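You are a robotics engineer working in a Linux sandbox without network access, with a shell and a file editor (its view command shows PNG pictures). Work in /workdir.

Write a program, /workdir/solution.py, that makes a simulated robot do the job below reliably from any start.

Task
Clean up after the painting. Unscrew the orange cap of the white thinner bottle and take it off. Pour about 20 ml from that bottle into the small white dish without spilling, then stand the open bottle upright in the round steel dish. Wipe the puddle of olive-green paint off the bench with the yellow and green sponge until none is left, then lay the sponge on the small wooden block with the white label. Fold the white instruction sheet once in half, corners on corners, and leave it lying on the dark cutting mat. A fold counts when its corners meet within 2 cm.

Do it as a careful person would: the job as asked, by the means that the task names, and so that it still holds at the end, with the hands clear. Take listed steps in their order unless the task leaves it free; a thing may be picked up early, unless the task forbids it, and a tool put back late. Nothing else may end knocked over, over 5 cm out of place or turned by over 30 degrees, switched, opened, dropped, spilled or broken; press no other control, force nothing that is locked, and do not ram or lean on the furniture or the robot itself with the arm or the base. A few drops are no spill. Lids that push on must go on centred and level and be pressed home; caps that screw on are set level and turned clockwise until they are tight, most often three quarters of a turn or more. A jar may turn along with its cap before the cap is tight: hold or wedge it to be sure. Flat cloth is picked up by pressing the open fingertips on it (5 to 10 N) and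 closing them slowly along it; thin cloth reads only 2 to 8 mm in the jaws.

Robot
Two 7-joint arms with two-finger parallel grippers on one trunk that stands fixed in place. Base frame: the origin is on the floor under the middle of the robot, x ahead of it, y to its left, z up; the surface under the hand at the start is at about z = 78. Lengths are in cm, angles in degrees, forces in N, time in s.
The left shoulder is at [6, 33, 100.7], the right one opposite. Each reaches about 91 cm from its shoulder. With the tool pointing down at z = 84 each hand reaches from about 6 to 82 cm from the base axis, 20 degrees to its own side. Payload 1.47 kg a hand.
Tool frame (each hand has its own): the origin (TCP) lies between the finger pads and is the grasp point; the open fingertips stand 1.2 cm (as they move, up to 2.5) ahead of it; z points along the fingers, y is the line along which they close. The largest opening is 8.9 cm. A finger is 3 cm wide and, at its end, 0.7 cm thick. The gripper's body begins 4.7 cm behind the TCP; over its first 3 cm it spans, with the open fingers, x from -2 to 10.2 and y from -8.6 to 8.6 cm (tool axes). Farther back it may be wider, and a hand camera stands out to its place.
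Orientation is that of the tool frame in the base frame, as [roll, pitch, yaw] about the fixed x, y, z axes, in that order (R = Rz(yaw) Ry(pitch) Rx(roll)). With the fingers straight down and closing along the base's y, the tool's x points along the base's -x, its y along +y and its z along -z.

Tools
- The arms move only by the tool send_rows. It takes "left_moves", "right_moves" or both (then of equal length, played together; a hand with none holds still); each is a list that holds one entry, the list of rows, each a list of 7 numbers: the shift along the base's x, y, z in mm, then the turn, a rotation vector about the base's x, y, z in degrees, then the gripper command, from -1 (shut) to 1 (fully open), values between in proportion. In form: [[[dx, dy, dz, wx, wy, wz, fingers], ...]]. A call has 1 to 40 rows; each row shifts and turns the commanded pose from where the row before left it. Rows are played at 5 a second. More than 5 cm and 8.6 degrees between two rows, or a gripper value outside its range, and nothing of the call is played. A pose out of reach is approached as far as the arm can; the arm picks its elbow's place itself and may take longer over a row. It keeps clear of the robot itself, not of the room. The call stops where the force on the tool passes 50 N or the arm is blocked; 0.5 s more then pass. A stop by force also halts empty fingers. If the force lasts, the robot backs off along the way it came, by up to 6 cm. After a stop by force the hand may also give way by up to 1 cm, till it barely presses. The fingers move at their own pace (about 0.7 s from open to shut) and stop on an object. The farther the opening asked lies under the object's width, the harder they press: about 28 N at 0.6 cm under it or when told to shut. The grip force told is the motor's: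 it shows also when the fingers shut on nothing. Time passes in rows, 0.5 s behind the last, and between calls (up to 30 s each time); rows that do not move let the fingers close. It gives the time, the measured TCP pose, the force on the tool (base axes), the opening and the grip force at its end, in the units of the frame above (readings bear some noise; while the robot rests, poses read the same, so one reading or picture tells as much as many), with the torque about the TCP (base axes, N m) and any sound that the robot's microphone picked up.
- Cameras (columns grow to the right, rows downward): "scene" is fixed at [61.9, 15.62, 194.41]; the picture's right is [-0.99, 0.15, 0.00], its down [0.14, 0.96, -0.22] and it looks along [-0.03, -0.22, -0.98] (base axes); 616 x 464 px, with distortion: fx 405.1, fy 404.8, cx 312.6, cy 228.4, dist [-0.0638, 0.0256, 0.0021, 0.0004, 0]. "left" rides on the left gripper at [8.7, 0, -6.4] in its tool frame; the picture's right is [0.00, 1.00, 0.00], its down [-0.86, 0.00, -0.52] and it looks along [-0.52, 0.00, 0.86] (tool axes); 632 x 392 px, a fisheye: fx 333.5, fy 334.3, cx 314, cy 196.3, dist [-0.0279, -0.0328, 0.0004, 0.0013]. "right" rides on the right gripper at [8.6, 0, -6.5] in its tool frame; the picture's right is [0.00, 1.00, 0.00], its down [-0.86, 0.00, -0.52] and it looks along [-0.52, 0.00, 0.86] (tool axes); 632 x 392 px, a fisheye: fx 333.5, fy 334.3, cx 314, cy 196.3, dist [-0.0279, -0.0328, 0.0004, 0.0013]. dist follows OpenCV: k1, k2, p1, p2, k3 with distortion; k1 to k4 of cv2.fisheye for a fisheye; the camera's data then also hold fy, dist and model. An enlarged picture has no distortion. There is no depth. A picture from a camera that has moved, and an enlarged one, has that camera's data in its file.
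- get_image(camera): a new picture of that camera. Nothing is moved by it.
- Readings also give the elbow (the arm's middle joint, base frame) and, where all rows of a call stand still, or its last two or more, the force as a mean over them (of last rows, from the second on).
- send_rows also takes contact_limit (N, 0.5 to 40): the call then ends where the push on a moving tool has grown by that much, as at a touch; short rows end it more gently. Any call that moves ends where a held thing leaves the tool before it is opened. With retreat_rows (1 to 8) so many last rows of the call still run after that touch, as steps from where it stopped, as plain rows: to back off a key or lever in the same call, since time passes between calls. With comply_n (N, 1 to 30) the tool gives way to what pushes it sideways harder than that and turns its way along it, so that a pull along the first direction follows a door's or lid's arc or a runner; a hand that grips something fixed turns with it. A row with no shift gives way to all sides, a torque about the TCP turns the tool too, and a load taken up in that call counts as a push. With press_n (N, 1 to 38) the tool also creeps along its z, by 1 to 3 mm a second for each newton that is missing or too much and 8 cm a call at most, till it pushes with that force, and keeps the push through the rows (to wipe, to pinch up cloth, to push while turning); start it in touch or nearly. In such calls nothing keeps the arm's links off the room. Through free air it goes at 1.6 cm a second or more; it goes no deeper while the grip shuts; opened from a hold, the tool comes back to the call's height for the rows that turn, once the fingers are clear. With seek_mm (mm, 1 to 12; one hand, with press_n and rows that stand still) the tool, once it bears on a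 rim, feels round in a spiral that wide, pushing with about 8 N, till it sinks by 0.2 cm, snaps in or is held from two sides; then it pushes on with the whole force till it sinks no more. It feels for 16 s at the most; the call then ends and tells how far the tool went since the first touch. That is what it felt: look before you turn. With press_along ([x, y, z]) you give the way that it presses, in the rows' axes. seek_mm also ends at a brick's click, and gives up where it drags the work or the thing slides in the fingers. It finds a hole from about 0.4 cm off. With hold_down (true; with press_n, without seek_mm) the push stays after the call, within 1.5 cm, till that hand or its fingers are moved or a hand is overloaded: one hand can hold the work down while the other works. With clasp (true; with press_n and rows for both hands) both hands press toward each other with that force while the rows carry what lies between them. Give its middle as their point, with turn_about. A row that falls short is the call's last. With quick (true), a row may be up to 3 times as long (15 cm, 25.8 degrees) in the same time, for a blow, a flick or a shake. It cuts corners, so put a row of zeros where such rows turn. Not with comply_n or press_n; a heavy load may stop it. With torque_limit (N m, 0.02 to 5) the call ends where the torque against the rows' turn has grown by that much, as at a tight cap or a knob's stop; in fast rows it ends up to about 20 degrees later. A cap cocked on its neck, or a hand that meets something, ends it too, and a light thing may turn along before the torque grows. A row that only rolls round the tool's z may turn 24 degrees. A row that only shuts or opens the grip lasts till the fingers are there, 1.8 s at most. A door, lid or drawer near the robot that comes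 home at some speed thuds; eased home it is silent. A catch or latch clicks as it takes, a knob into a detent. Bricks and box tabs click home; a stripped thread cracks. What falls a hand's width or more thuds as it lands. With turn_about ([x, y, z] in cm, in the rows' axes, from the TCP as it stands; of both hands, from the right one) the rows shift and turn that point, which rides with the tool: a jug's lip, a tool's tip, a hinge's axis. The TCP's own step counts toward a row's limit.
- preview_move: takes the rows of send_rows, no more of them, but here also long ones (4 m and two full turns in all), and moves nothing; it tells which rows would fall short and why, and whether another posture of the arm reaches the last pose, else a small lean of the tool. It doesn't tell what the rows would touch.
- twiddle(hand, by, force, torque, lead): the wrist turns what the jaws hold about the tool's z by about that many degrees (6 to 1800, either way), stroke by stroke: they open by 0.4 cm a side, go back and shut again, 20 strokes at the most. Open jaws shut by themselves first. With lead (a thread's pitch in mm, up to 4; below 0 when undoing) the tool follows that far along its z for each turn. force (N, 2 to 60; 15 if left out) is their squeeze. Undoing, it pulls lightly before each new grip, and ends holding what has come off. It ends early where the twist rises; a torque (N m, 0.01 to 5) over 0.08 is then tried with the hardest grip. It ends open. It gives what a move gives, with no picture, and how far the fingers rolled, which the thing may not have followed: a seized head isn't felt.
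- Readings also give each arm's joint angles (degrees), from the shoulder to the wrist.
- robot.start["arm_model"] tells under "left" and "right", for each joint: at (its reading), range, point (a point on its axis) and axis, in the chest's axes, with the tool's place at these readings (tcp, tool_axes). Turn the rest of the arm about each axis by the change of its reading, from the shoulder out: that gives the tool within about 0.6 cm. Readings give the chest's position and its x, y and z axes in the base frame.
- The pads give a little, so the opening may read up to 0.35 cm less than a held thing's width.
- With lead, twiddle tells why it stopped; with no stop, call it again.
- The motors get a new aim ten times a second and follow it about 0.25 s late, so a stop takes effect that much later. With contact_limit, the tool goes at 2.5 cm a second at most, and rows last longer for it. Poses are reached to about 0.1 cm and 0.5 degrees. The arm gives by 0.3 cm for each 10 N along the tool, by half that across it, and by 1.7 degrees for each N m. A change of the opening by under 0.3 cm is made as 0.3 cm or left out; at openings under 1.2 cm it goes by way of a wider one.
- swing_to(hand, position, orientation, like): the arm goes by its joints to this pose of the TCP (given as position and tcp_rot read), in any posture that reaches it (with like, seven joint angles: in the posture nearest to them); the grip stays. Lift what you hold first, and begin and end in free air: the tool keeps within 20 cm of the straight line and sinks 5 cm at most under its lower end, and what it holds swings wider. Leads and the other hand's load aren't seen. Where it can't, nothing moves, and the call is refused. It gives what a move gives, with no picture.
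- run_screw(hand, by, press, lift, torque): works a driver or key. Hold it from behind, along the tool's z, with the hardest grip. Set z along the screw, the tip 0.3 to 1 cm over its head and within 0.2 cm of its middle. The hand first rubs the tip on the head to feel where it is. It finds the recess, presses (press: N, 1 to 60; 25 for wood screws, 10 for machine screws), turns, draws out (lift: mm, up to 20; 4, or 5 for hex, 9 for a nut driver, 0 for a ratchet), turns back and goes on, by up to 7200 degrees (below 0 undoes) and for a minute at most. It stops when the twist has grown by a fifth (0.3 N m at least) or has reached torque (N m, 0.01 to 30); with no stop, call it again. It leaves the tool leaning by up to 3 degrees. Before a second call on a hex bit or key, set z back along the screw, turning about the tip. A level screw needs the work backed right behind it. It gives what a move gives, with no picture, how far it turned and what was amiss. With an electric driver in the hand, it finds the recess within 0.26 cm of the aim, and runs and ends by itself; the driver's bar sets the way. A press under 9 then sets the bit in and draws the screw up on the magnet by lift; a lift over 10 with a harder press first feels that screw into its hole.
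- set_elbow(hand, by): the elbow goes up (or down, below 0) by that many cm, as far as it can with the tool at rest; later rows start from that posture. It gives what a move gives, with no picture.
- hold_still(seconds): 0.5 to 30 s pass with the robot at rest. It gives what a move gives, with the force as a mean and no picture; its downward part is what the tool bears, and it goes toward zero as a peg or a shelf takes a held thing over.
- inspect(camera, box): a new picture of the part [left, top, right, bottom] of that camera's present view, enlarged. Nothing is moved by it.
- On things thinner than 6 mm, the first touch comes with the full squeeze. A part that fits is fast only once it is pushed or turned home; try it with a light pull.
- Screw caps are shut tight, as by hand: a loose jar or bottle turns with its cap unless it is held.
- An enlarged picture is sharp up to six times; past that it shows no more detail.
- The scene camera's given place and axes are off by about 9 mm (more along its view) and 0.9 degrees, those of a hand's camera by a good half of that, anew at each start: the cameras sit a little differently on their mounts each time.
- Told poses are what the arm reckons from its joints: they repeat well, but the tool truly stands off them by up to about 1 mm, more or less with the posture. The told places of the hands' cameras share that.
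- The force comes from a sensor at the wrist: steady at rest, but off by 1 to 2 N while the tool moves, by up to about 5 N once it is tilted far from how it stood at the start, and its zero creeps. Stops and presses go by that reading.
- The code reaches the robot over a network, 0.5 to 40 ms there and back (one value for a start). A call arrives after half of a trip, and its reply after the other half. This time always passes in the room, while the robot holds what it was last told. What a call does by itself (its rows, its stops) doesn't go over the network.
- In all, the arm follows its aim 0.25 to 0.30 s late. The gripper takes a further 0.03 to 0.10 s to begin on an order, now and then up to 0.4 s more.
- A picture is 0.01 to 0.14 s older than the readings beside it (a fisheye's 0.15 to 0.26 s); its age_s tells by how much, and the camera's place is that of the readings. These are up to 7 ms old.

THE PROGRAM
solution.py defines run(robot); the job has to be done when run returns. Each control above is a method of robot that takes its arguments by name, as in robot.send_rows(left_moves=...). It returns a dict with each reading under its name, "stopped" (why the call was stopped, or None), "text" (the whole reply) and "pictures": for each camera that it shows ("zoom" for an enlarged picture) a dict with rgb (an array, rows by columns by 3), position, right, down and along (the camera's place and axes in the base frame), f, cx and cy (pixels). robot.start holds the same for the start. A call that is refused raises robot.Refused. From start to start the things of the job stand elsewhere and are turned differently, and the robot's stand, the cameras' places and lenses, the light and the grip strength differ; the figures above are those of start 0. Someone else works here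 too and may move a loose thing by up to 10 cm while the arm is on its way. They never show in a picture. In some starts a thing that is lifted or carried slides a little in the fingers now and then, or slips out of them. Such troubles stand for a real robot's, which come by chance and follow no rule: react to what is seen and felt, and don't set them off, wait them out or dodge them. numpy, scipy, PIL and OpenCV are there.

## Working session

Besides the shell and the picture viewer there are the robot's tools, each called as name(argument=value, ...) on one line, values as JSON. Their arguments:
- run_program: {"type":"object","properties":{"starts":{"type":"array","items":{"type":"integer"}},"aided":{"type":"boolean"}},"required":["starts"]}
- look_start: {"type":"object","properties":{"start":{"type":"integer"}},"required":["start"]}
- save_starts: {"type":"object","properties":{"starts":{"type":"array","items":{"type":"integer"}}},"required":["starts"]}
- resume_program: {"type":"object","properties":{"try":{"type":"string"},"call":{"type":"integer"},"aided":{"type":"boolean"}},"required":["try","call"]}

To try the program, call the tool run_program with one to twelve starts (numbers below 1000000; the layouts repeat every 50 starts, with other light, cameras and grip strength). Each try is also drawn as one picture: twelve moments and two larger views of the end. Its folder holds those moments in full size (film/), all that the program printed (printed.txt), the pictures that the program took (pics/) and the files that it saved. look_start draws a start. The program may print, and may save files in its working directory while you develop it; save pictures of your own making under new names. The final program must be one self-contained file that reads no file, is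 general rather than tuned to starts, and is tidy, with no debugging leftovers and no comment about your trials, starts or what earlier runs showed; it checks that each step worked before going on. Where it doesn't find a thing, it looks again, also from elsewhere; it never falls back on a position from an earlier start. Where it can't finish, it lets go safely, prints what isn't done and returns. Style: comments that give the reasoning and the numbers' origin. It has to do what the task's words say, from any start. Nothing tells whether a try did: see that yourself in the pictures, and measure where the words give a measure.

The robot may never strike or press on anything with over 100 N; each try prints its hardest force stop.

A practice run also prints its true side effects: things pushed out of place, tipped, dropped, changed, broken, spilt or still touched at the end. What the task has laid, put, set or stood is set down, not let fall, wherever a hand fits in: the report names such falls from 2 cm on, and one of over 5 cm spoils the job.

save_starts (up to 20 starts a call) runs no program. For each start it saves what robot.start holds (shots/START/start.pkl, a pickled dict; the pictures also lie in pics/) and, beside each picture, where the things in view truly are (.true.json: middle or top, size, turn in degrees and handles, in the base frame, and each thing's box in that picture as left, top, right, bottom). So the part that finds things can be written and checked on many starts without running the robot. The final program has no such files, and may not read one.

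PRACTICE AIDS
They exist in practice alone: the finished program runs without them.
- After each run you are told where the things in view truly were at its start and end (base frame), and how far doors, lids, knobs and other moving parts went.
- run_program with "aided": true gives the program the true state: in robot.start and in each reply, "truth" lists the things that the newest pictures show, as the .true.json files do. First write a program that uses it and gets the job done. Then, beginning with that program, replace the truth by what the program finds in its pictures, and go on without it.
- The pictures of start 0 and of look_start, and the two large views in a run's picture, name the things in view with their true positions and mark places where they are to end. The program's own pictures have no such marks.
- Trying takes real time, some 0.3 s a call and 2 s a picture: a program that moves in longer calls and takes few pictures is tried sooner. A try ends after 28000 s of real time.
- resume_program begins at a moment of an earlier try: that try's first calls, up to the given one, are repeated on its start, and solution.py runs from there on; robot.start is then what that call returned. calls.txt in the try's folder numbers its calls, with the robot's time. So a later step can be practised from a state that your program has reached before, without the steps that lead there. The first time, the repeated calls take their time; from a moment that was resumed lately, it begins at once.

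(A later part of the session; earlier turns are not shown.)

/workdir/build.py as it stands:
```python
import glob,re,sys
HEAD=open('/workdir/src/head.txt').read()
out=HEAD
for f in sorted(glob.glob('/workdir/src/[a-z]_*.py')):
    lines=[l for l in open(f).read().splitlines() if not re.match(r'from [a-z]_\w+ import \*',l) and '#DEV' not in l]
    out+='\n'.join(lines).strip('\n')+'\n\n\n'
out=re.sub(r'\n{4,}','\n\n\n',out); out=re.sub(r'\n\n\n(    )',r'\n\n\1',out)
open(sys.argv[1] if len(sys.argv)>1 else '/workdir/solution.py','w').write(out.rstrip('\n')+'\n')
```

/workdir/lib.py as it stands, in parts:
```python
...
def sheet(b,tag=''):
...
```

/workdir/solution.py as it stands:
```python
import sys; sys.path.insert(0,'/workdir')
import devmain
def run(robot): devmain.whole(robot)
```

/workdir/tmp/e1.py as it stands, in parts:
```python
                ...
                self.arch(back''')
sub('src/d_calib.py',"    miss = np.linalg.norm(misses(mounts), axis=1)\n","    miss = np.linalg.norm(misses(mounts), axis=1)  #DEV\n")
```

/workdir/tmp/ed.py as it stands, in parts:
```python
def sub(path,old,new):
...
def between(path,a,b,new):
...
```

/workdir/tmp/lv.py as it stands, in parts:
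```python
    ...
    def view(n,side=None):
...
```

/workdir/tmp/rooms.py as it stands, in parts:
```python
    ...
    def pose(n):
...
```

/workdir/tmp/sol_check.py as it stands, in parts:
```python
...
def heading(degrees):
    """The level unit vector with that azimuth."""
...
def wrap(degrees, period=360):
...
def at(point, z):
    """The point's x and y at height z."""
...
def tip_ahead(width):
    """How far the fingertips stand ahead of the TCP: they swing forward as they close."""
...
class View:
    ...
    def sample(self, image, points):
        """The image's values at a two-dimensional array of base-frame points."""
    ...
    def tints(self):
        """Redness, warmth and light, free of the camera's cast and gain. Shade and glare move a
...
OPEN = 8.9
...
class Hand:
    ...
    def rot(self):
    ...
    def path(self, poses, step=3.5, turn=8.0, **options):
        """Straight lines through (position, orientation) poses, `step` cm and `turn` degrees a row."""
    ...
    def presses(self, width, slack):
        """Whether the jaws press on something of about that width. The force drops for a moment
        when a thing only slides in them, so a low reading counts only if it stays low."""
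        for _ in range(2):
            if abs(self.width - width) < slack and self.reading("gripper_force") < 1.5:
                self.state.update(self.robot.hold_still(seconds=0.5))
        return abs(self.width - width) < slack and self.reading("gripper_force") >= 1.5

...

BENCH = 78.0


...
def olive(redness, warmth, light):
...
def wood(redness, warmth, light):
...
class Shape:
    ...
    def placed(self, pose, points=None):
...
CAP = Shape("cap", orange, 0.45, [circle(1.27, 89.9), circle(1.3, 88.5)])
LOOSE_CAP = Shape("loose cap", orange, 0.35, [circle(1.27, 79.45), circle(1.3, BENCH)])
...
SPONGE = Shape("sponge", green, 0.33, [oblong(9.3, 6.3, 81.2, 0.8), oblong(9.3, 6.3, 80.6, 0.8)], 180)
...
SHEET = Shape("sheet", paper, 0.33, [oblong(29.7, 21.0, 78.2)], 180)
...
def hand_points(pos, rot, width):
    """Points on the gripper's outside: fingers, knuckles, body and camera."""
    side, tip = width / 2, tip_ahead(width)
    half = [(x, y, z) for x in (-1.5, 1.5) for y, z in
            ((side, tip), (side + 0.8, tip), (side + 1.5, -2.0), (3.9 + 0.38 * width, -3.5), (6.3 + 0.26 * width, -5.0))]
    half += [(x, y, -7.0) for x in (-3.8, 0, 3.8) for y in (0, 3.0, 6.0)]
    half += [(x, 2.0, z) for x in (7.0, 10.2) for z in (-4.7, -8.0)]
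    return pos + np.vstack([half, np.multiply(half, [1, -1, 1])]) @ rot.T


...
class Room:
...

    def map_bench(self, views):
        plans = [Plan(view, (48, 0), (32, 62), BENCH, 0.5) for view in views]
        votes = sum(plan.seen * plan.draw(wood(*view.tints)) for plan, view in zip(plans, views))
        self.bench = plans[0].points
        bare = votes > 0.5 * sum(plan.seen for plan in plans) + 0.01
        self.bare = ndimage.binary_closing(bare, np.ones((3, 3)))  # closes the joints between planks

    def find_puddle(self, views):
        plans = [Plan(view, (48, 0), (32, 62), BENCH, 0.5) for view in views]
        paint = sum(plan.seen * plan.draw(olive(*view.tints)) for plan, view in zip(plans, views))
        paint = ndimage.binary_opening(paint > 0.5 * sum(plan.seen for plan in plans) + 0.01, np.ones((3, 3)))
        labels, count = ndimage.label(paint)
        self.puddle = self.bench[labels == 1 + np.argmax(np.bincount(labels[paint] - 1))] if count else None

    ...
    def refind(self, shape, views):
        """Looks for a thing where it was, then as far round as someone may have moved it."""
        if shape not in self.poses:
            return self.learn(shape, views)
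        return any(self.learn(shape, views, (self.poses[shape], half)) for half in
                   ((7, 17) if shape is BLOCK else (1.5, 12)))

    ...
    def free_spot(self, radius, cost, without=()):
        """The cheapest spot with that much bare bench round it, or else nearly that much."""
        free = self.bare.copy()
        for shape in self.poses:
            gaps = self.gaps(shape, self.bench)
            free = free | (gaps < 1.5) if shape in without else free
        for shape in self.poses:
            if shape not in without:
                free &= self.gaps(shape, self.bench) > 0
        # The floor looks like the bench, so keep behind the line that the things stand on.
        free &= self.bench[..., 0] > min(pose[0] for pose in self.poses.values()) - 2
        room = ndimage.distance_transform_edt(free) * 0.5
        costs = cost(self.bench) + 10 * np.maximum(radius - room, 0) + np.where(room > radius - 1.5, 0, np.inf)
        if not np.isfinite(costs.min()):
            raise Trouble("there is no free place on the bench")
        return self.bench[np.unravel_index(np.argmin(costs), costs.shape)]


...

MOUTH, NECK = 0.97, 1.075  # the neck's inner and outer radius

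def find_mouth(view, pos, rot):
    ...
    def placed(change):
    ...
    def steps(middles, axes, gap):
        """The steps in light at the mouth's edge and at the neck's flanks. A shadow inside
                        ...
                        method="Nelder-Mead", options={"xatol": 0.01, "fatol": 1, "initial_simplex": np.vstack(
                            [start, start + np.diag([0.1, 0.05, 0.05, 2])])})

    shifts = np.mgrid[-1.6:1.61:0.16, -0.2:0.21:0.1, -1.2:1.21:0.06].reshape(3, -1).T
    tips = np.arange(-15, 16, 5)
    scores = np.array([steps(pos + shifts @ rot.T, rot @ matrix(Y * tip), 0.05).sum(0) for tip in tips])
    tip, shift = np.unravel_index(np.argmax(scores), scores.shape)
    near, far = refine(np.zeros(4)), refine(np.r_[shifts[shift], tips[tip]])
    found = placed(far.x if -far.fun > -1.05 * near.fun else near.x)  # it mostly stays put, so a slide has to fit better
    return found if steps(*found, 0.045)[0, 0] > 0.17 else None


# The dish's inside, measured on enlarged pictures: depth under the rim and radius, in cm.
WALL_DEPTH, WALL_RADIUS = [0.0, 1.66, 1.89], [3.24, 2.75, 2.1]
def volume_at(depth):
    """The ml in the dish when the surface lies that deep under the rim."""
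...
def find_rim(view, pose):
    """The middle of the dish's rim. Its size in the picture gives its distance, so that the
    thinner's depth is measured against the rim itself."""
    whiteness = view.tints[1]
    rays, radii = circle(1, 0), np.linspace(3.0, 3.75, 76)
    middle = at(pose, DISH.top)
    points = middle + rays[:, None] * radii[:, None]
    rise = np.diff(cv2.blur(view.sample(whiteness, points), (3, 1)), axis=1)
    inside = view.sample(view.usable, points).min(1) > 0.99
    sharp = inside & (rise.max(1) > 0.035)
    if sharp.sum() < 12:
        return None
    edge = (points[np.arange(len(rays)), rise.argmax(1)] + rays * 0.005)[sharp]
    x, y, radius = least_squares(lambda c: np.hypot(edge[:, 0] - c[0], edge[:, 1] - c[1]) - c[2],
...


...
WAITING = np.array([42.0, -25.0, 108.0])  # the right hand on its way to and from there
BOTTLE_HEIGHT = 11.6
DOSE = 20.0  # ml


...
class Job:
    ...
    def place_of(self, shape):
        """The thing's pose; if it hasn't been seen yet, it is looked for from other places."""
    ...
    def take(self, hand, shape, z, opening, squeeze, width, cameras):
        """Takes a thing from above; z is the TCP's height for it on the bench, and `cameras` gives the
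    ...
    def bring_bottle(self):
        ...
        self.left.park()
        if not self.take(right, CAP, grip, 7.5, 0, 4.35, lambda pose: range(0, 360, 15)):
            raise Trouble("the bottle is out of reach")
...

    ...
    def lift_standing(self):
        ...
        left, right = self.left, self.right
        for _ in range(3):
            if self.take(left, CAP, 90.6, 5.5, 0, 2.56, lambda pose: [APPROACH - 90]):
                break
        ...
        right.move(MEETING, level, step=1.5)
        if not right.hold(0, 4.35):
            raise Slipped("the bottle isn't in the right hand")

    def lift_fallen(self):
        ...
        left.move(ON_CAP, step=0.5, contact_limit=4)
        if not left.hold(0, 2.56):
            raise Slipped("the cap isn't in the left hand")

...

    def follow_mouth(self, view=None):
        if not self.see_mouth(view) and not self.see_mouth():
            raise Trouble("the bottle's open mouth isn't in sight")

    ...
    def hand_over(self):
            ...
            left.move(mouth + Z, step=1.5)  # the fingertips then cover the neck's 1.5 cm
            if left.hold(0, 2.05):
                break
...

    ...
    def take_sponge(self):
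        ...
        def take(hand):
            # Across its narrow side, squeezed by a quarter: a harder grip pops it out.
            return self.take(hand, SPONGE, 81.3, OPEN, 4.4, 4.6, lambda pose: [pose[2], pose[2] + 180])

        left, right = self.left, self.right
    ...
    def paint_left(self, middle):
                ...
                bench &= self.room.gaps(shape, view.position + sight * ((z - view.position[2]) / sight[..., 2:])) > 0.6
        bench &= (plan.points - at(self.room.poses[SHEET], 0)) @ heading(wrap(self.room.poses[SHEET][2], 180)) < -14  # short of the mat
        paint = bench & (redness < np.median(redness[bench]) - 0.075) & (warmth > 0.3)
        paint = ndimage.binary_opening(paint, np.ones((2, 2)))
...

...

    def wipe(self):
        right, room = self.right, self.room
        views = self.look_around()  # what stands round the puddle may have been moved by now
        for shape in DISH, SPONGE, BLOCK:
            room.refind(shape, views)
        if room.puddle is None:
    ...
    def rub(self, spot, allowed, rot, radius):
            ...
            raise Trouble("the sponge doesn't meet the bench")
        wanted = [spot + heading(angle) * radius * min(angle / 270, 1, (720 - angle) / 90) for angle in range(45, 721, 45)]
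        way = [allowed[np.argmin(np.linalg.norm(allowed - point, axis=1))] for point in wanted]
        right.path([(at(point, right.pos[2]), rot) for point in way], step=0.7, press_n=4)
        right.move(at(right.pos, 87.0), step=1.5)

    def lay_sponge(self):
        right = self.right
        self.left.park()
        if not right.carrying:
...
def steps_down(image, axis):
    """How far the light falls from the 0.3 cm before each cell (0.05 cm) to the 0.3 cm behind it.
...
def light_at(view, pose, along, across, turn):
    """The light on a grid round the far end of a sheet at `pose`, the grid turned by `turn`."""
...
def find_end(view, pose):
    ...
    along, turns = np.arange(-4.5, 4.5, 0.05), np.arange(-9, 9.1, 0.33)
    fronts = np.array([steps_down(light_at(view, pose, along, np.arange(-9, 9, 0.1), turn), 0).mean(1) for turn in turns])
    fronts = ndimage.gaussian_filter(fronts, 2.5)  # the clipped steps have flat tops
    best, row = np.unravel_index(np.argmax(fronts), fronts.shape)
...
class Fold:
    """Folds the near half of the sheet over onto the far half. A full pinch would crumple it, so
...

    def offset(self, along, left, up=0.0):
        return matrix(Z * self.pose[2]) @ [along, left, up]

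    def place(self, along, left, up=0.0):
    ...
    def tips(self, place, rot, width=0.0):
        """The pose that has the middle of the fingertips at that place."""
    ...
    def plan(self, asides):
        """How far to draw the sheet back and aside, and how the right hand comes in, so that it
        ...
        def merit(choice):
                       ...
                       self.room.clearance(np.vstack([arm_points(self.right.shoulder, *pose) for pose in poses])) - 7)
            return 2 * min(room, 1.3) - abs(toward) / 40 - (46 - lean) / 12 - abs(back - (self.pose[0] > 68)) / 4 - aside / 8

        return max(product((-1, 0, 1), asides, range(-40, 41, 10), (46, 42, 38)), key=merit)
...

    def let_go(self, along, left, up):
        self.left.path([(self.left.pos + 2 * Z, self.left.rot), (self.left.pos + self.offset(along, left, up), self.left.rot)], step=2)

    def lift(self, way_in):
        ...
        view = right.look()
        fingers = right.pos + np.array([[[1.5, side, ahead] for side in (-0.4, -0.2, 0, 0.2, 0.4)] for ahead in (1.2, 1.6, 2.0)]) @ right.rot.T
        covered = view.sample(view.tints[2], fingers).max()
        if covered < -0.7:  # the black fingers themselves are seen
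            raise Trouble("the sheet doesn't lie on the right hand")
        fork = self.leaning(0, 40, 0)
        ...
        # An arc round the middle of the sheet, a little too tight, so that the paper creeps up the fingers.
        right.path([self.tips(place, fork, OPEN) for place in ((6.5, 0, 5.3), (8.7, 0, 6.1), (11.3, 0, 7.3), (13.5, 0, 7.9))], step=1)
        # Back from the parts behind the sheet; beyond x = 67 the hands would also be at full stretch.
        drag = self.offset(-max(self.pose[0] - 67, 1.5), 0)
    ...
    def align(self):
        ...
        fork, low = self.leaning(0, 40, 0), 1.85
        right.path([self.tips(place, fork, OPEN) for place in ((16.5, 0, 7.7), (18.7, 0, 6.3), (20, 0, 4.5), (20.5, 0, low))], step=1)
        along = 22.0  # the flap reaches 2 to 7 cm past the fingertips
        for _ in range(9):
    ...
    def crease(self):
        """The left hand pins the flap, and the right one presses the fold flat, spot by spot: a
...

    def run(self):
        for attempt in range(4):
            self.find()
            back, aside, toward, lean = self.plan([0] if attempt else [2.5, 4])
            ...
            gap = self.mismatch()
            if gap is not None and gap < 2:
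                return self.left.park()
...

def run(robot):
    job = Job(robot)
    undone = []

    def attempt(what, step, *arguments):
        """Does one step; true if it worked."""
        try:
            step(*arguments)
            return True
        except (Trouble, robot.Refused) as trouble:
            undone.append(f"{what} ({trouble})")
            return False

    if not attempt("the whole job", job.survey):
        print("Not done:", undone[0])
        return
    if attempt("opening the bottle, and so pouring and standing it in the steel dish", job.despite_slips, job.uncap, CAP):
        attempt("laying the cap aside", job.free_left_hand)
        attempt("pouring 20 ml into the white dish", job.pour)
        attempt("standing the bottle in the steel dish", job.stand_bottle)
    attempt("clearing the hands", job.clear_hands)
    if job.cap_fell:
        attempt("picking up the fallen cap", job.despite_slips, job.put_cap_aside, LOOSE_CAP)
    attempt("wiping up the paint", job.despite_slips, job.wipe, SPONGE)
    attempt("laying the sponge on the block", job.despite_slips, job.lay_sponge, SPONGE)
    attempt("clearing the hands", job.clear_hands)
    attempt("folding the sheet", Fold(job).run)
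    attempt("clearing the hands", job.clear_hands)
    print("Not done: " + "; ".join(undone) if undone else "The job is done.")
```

```bash
cd /workdir; cp -r src tmp/src_backup_1215; python - <<'EOF'
import sys; sys.path.insert(0,'tmp')
from ed import *
C='src/d_calib.py'
# ---- room
sub(R,'''    side, tip = width / 2, tip_ahead(width)
    half = [(x, y, z) for x in (-1.5, 1.5) for y, z in
            ((side, tip), (side + 0.8, tip), (side + 1.5, -2.0), (3.9 + 0.38 * width, -3.5), (6.3 + 0.26 * width, -5.0))]
''','''    side, tip = width / 2, tip_ahead(width)
    finger = (side, tip), (side + 0.8, tip), (side + 1.5, -2.0), (3.9 + 0.38 * width, -3.5), (6.3 + 0.26 * width, -5.0)
    half = [(x, y, z) for x in (-1.5, 1.5) for y, z in finger]
''')
sub(R,'"""Points on the gripper\'s outside: fingers, knuckles, body and camera."""',
      '"""Points on the gripper\'s outside, after its given sizes: fingers, knuckles, body and camera."""')
sub(R,'''    def map_bench(self, views):
''','''    def map_bench(self, views):
        """The bench is bare where most of the views show wood."""
''')
sub(R,'''    def find_puddle(self, views):
''','''    def find_puddle(self, views):
        """The puddle is the largest patch that most of the views show as olive."""
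''')
sub(R,'''        free = self.bare.copy()
        for shape in self.poses:
            gaps = self.gaps(shape, self.bench)
            free = free | (gaps < 1.5) if shape in without else free
        for shape in self.poses:
            if shape not in without:
                free &= self.gaps(shape, self.bench) > 0
''','''        free = self.bare.copy()
        for shape in self.poses.keys() & without:
            free |= self.gaps(shape, self.bench) < 1.5
        for shape in self.poses.keys() - without:
            free &= self.gaps(shape, self.bench) > 0
''')
sub(R,'''        """Looks for a thing where it was, then as far round as someone may have moved it."""
''','''        """Looks for a thing where it was, then as far round as someone may have moved it (10 cm and a
        margin). The block's label is 5 cm further out."""
''')
# ---- liquid
sub(G,'''    found = placed(far.x if -far.fun > -1.05 * near.fun else near.x)  # it mostly stays put, so a slide has to fit better
''','''    # The bottle mostly stays put, so a slide has to fit better by a margin.
    found = placed(far.x if -far.fun > -1.05 * near.fun else near.x)
''')
sub(G,'''    return found if steps(*found, 0.045)[0, 0] > 0.17 else None''','''    return found if steps(*found, 0.045)[0, 0] > 0.17 else None  # a clear edge gives the full 0.3''')
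sub(G,"    whiteness = view.tints[1]\n","    warmth = view.tints[1]  # it rises from the white rim to the wood outside\n")
sub(G,"view.sample(whiteness, points)","view.sample(warmth, points)")
sub(G,"MOUTH, NECK = 0.97, 1.075  # the neck's inner and outer radius","MOUTH, NECK = 0.97, 1.075  # the neck's inner and outer radius, measured on enlarged pictures")
sub(G,"# The dish's inside, measured on enlarged pictures: depth under the rim and radius, in cm.","# The dish's inside, measured likewise: depths under the rim and the radii there. It holds 51 ml.")
# ---- calib
sub(C,'''BENCH = 78.0
''','''
# ------------------------------------------- maps of the bench, and the cameras' mounts

BENCH = 78.0  # its height, as given
''')
# ---- job
sub(J,'''BOTTLE_HEIGHT = 11.6
DOSE = 20.0  # ml
''','''BOTTLE_HEIGHT = 11.6  # without its cap
DOSE = 20.0  # ml
# The openings that the jaws read on the bottle's body, cap and neck, and on the sponge. That is held
# across its narrow side and squeezed by a quarter: a harder grip pops it out.
BODY_WIDTH, CAP_WIDTH, NECK_WIDTH, SPONGE_WIDTH = 4.35, 2.56, 2.05, 4.6
ANY_SIDE = range(0, 360, 15)
''')
s=open(J).read()
s=s.replace(', 4.35,',', BODY_WIDTH,').replace('(0, 4.35)','(0, BODY_WIDTH)').replace(', 2.56, lambda',', CAP_WIDTH, lambda').replace('(0, 2.56)','(0, CAP_WIDTH)').replace('(0, 2.05)','(0, NECK_WIDTH)')
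s=s.replace('ANY_SIDE = range(0, 360, 15)','ANY_SIDE = @@').replace('range(0, 360, 15)','ANY_SIDE').replace('@@','range(0, 360, 15)  # for the camera, where a thing is round')
s=s.replace('BODY_WIDTH, CAP_WIDTH, NECK_WIDTH, SPONGE_WIDTH = 4.35, CAP_WIDTH','BODY_WIDTH, CAP_WIDTH, NECK_WIDTH, SPONGE_WIDTH = 4.35, 2.56')
open(J,'w').write(s)
sub(J,'''            # Across its narrow side, squeezed by a quarter: a harder grip pops it out.
            return self.take(hand, SPONGE, 81.3, OPEN, 4.4, 4.6, lambda pose: [pose[2], pose[2] + 180])
''','''            # The fingertips stay 1 cm over the bench, so that only the sponge bears on it in wiping.
            return self.take(hand, SPONGE, 81.3, OPEN, 4.4, SPONGE_WIDTH, lambda pose: [pose[2], pose[2] + 180])
''')
sub(J,'''        bench &= (plan.points - at(self.room.poses[SHEET], 0)) @ heading(wrap(self.room.poses[SHEET][2], 180)) < -14  # short of the mat
''','''        sheet = self.room.poses[SHEET]
        bench &= (plan.points - at(sheet, 0)) @ heading(wrap(sheet[2], 180)) < -14  # short of the dark mat under it
''')
sub(J,'''        paint = bench & (redness''','''        # A fifth of the paint's full step in redness also finds thin smears; glare is told by its low warmth.
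        paint = bench & (redness''')
sub(J,'''        wanted = [spot + heading(angle) * radius * min(angle / 270, 1, (720 - angle) / 90) for angle in range(45, 721, 45)]
''','''        wanted = [spot + heading(angle) * radius * min(angle / 270, 1, (720 - angle) / 90)
                  for angle in range(45, 721, 45)]
''')
sub(J,'''    def wipe(self):
        right, room = self.right, self.room
''','''    def wipe(self):
        """Wipes and looks in turn, till the left camera sees no more paint."""
        right, room = self.right, self.room
        self.place_of(SHEET)  # the sponge has to keep off it
''')
sub(J,'''    def lay_sponge(self):
''','''    def lay_sponge(self):
        """Lays the sponge along the block's middle, and checks that it is seen up there."""
''')
sub(J,'''    def follow_mouth(self, view=None):
''','''    def follow_mouth(self, view=None):
        """As see_mouth, with a second picture if need be."""
''')
# ---- fold
sub(F,'''    fronts = np.array([steps_down(light_at(view, pose, along, np.arange(-9, 9, 0.1), turn), 0).mean(1) for turn in turns])
''','''    across = np.arange(-9, 9, 0.1)
    fronts = np.array([steps_down(light_at(view, pose, along, across, turn), 0).mean(1) for turn in turns])
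''')
sub(F,'''            return 2 * min(room, 1.3) - abs(toward) / 40 - (46 - lean) / 12 - abs(back - (self.pose[0] > 68)) / 4 - aside / 8
''','''            drawn = abs(back - (self.pose[0] > 68)) / 4 + aside / 8  # a far sheet is better drawn into reach
            return 2 * min(room, 1.3) - abs(toward) / 40 - (46 - lean) / 12 - drawn
''')
sub(F,'''    def let_go(self, along, left, up):
        self.left.path([(self.left.pos + 2 * Z, self.left.rot), (self.left.pos + self.offset(along, left, up), self.left.rot)], step=2)
''','''    def let_go(self, *away):
        """The left hand leaves the sheet straight up, so as not to drag it, and then goes that far away."""
        left = self.left
        left.path([(left.pos + 2 * Z, left.rot), (left.pos + self.offset(*away), left.rot)], step=2)
''')
sub(F,'''        fingers = right.pos + np.array([[[1.5, side, ahead] for side in (-0.4, -0.2, 0, 0.2, 0.4)] for ahead in (1.2, 1.6, 2.0)]) @ right.rot.T
        covered = view.sample(view.tints[2], fingers).max()
        print('  covered', covered, view.sample(view.tints[2], fingers).mean())  #DEV
''','''        backs = np.array([[[1.5, side, ahead] for side in np.linspace(-0.4, 0.4, 5)] for ahead in (1.2, 1.6, 2.0)])
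        covered = view.sample(view.tints[2], right.pos + backs @ right.rot.T).max()
        print('  covered', covered)  #DEV
''')
sub(F,'''        right.path([self.tips(place, fork, OPEN) for place in ((6.5, 0, 5.3), (8.7, 0, 6.1), (11.3, 0, 7.3), (13.5, 0, 7.9))], step=1)
''','''        arc = (6.5, 0, 5.3), (8.7, 0, 6.1), (11.3, 0, 7.3), (13.5, 0, 7.9)
        right.path([self.tips(place, fork, OPEN) for place in arc], step=1)
''')
sub(F,'''        right.path([self.tips(place, fork, OPEN) for place in ((16.5, 0, 7.7), (18.7, 0, 6.3), (20, 0, 4.5), (20.5, 0, low))], step=1)
''','''        arc = (16.5, 0, 7.7), (18.7, 0, 6.3), (20, 0, 4.5), (20.5, 0, low)
        right.path([self.tips(place, fork, OPEN) for place in arc], step=1)
''')
sub(F,'''    def offset(self, along, left, up=0.0):
''','''    def offset(self, along, left, up=0.0):
        """A shift in the sheet's axes, in the base's."""
''')
sub(F,'''    def run(self):
        for attempt''','''    def run(self):
        """Each new attempt at turning the half over arches the sheet a little higher."""
        for attempt''')
sub(F,'''        for _ in range(2):
            self.crease()''','''        for _ in range(2):  # a fold that stands open is pressed again
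            self.crease()''')
sub(F,"if gap is not None and gap < 2:","if gap is not None and gap < 2:  # the task's measure")
# ---- run
between(N,'def run(robot):',None,'''def run(robot):
    job = Job(robot)
    run.job = job  #DEV
    undone = []

    def attempt(what, step, *arguments):
        """Does one step; true if it worked. However it fails, the hands still get cleared afterwards."""
        try:
            step(*arguments)
            print('DONE', what, job.left.state['time_s'])  #DEV
            return True
        except Exception as trouble:
            import traceback; print('FAIL', what, repr(trouble), traceback.format_exc().split('File ')[-2][:150].replace('\\n', ' '), '' if isinstance(trouble, (Trouble, robot.Refused)) else 'CRASH ' + traceback.format_exc())  #DEV
            undone.append(f"{what} ({trouble})")
            return False

    if not attempt("the whole job", job.survey):
        print("Not done:", undone[0])
        return
    if attempt("opening the bottle, pouring and standing it in the steel dish", job.despite_slips, job.uncap, CAP):
        attempt("laying the cap aside", job.free_left_hand)
        attempt("pouring 20 ml into the white dish", job.pour)
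        attempt("standing the bottle in the steel dish", job.stand_bottle)
    attempt("clearing the hands", job.clear_hands)
    if job.cap_fell:
        attempt("picking up the fallen cap", job.despite_slips, job.put_cap_aside, LOOSE_CAP)
    attempt("wiping up the paint", job.despite_slips, job.wipe, SPONGE)
    attempt("laying the sponge on the block", job.despite_slips, job.lay_sponge, SPONGE)
    attempt("clearing the hands", job.clear_hands)
    attempt("folding the sheet", Fold(job).run)
    attempt("clearing the hands", job.clear_hands)
    print("Not done: " + "; ".join(undone) if undone else "The job is done.")
''')
EOF
grep -n "_WIDTH\|ANY_SIDE" src/h_job.py; python build.py tmp/sol_check.py; awk 'length>120{print FNR": "$0}' tmp/sol_check.py; cd tmp; python -c "
import sol_check as s; print(s.volume_at(0), s.volume_at(1.0))"
```

```text
15:BODY_WIDTH, CAP_WIDTH, NECK_WIDTH, SPONGE_WIDTH = 4.35, 2.56, 2.05, 4.6
16:ANY_SIDE = range(0, 360, 15)  # for the camera, where a thing is round
249:        if not self.take(right, CAP, grip, 7.5, 0, BODY_WIDTH, lambda pose: ANY_SIDE):
251:        self.put_on_bench(right, CAP, grip, 7.5, 5, ANY_SIDE, self.between_hands(CAP))
265:            if self.take(left, CAP, 90.6, 5.5, 0, CAP_WIDTH, lambda pose: [APPROACH - 90]):
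279:        if not right.hold(0, BODY_WIDTH):
286:        if not self.take(right, FALLEN, 80.9, 7.5, 0, BODY_WIDTH, lambda pose: [pose[2]]):
296:        if not left.hold(0, CAP_WIDTH):
321:        if not left.shift(3 * Z, step=0.5, contact_limit=8) and left.hold(0, CAP_WIDTH):
340:        if left.carrying or self.take(left, LOOSE_CAP, 80.8, 5.5, 0, CAP_WIDTH, lambda pose: ANY_SIDE):
469:            if left.hold(0, NECK_WIDTH):
509:            return self.take(hand, SPONGE, 81.3, OPEN, 4.4, SPONGE_WIDTH, lambda pose: [pose[2], pose[2] + 180])
520:            self.put_on_bench(left, SPONGE, 81.8, OPEN, 6.5, ANY_SIDE, self.between_hands(SPONGE))
51.04077471358147 21.04473220994595
```

```bash
cd /workdir; python build.py; python -c "import solution; print('ok')"; grep -c DEV solution.py
```

```text
ok
0
```

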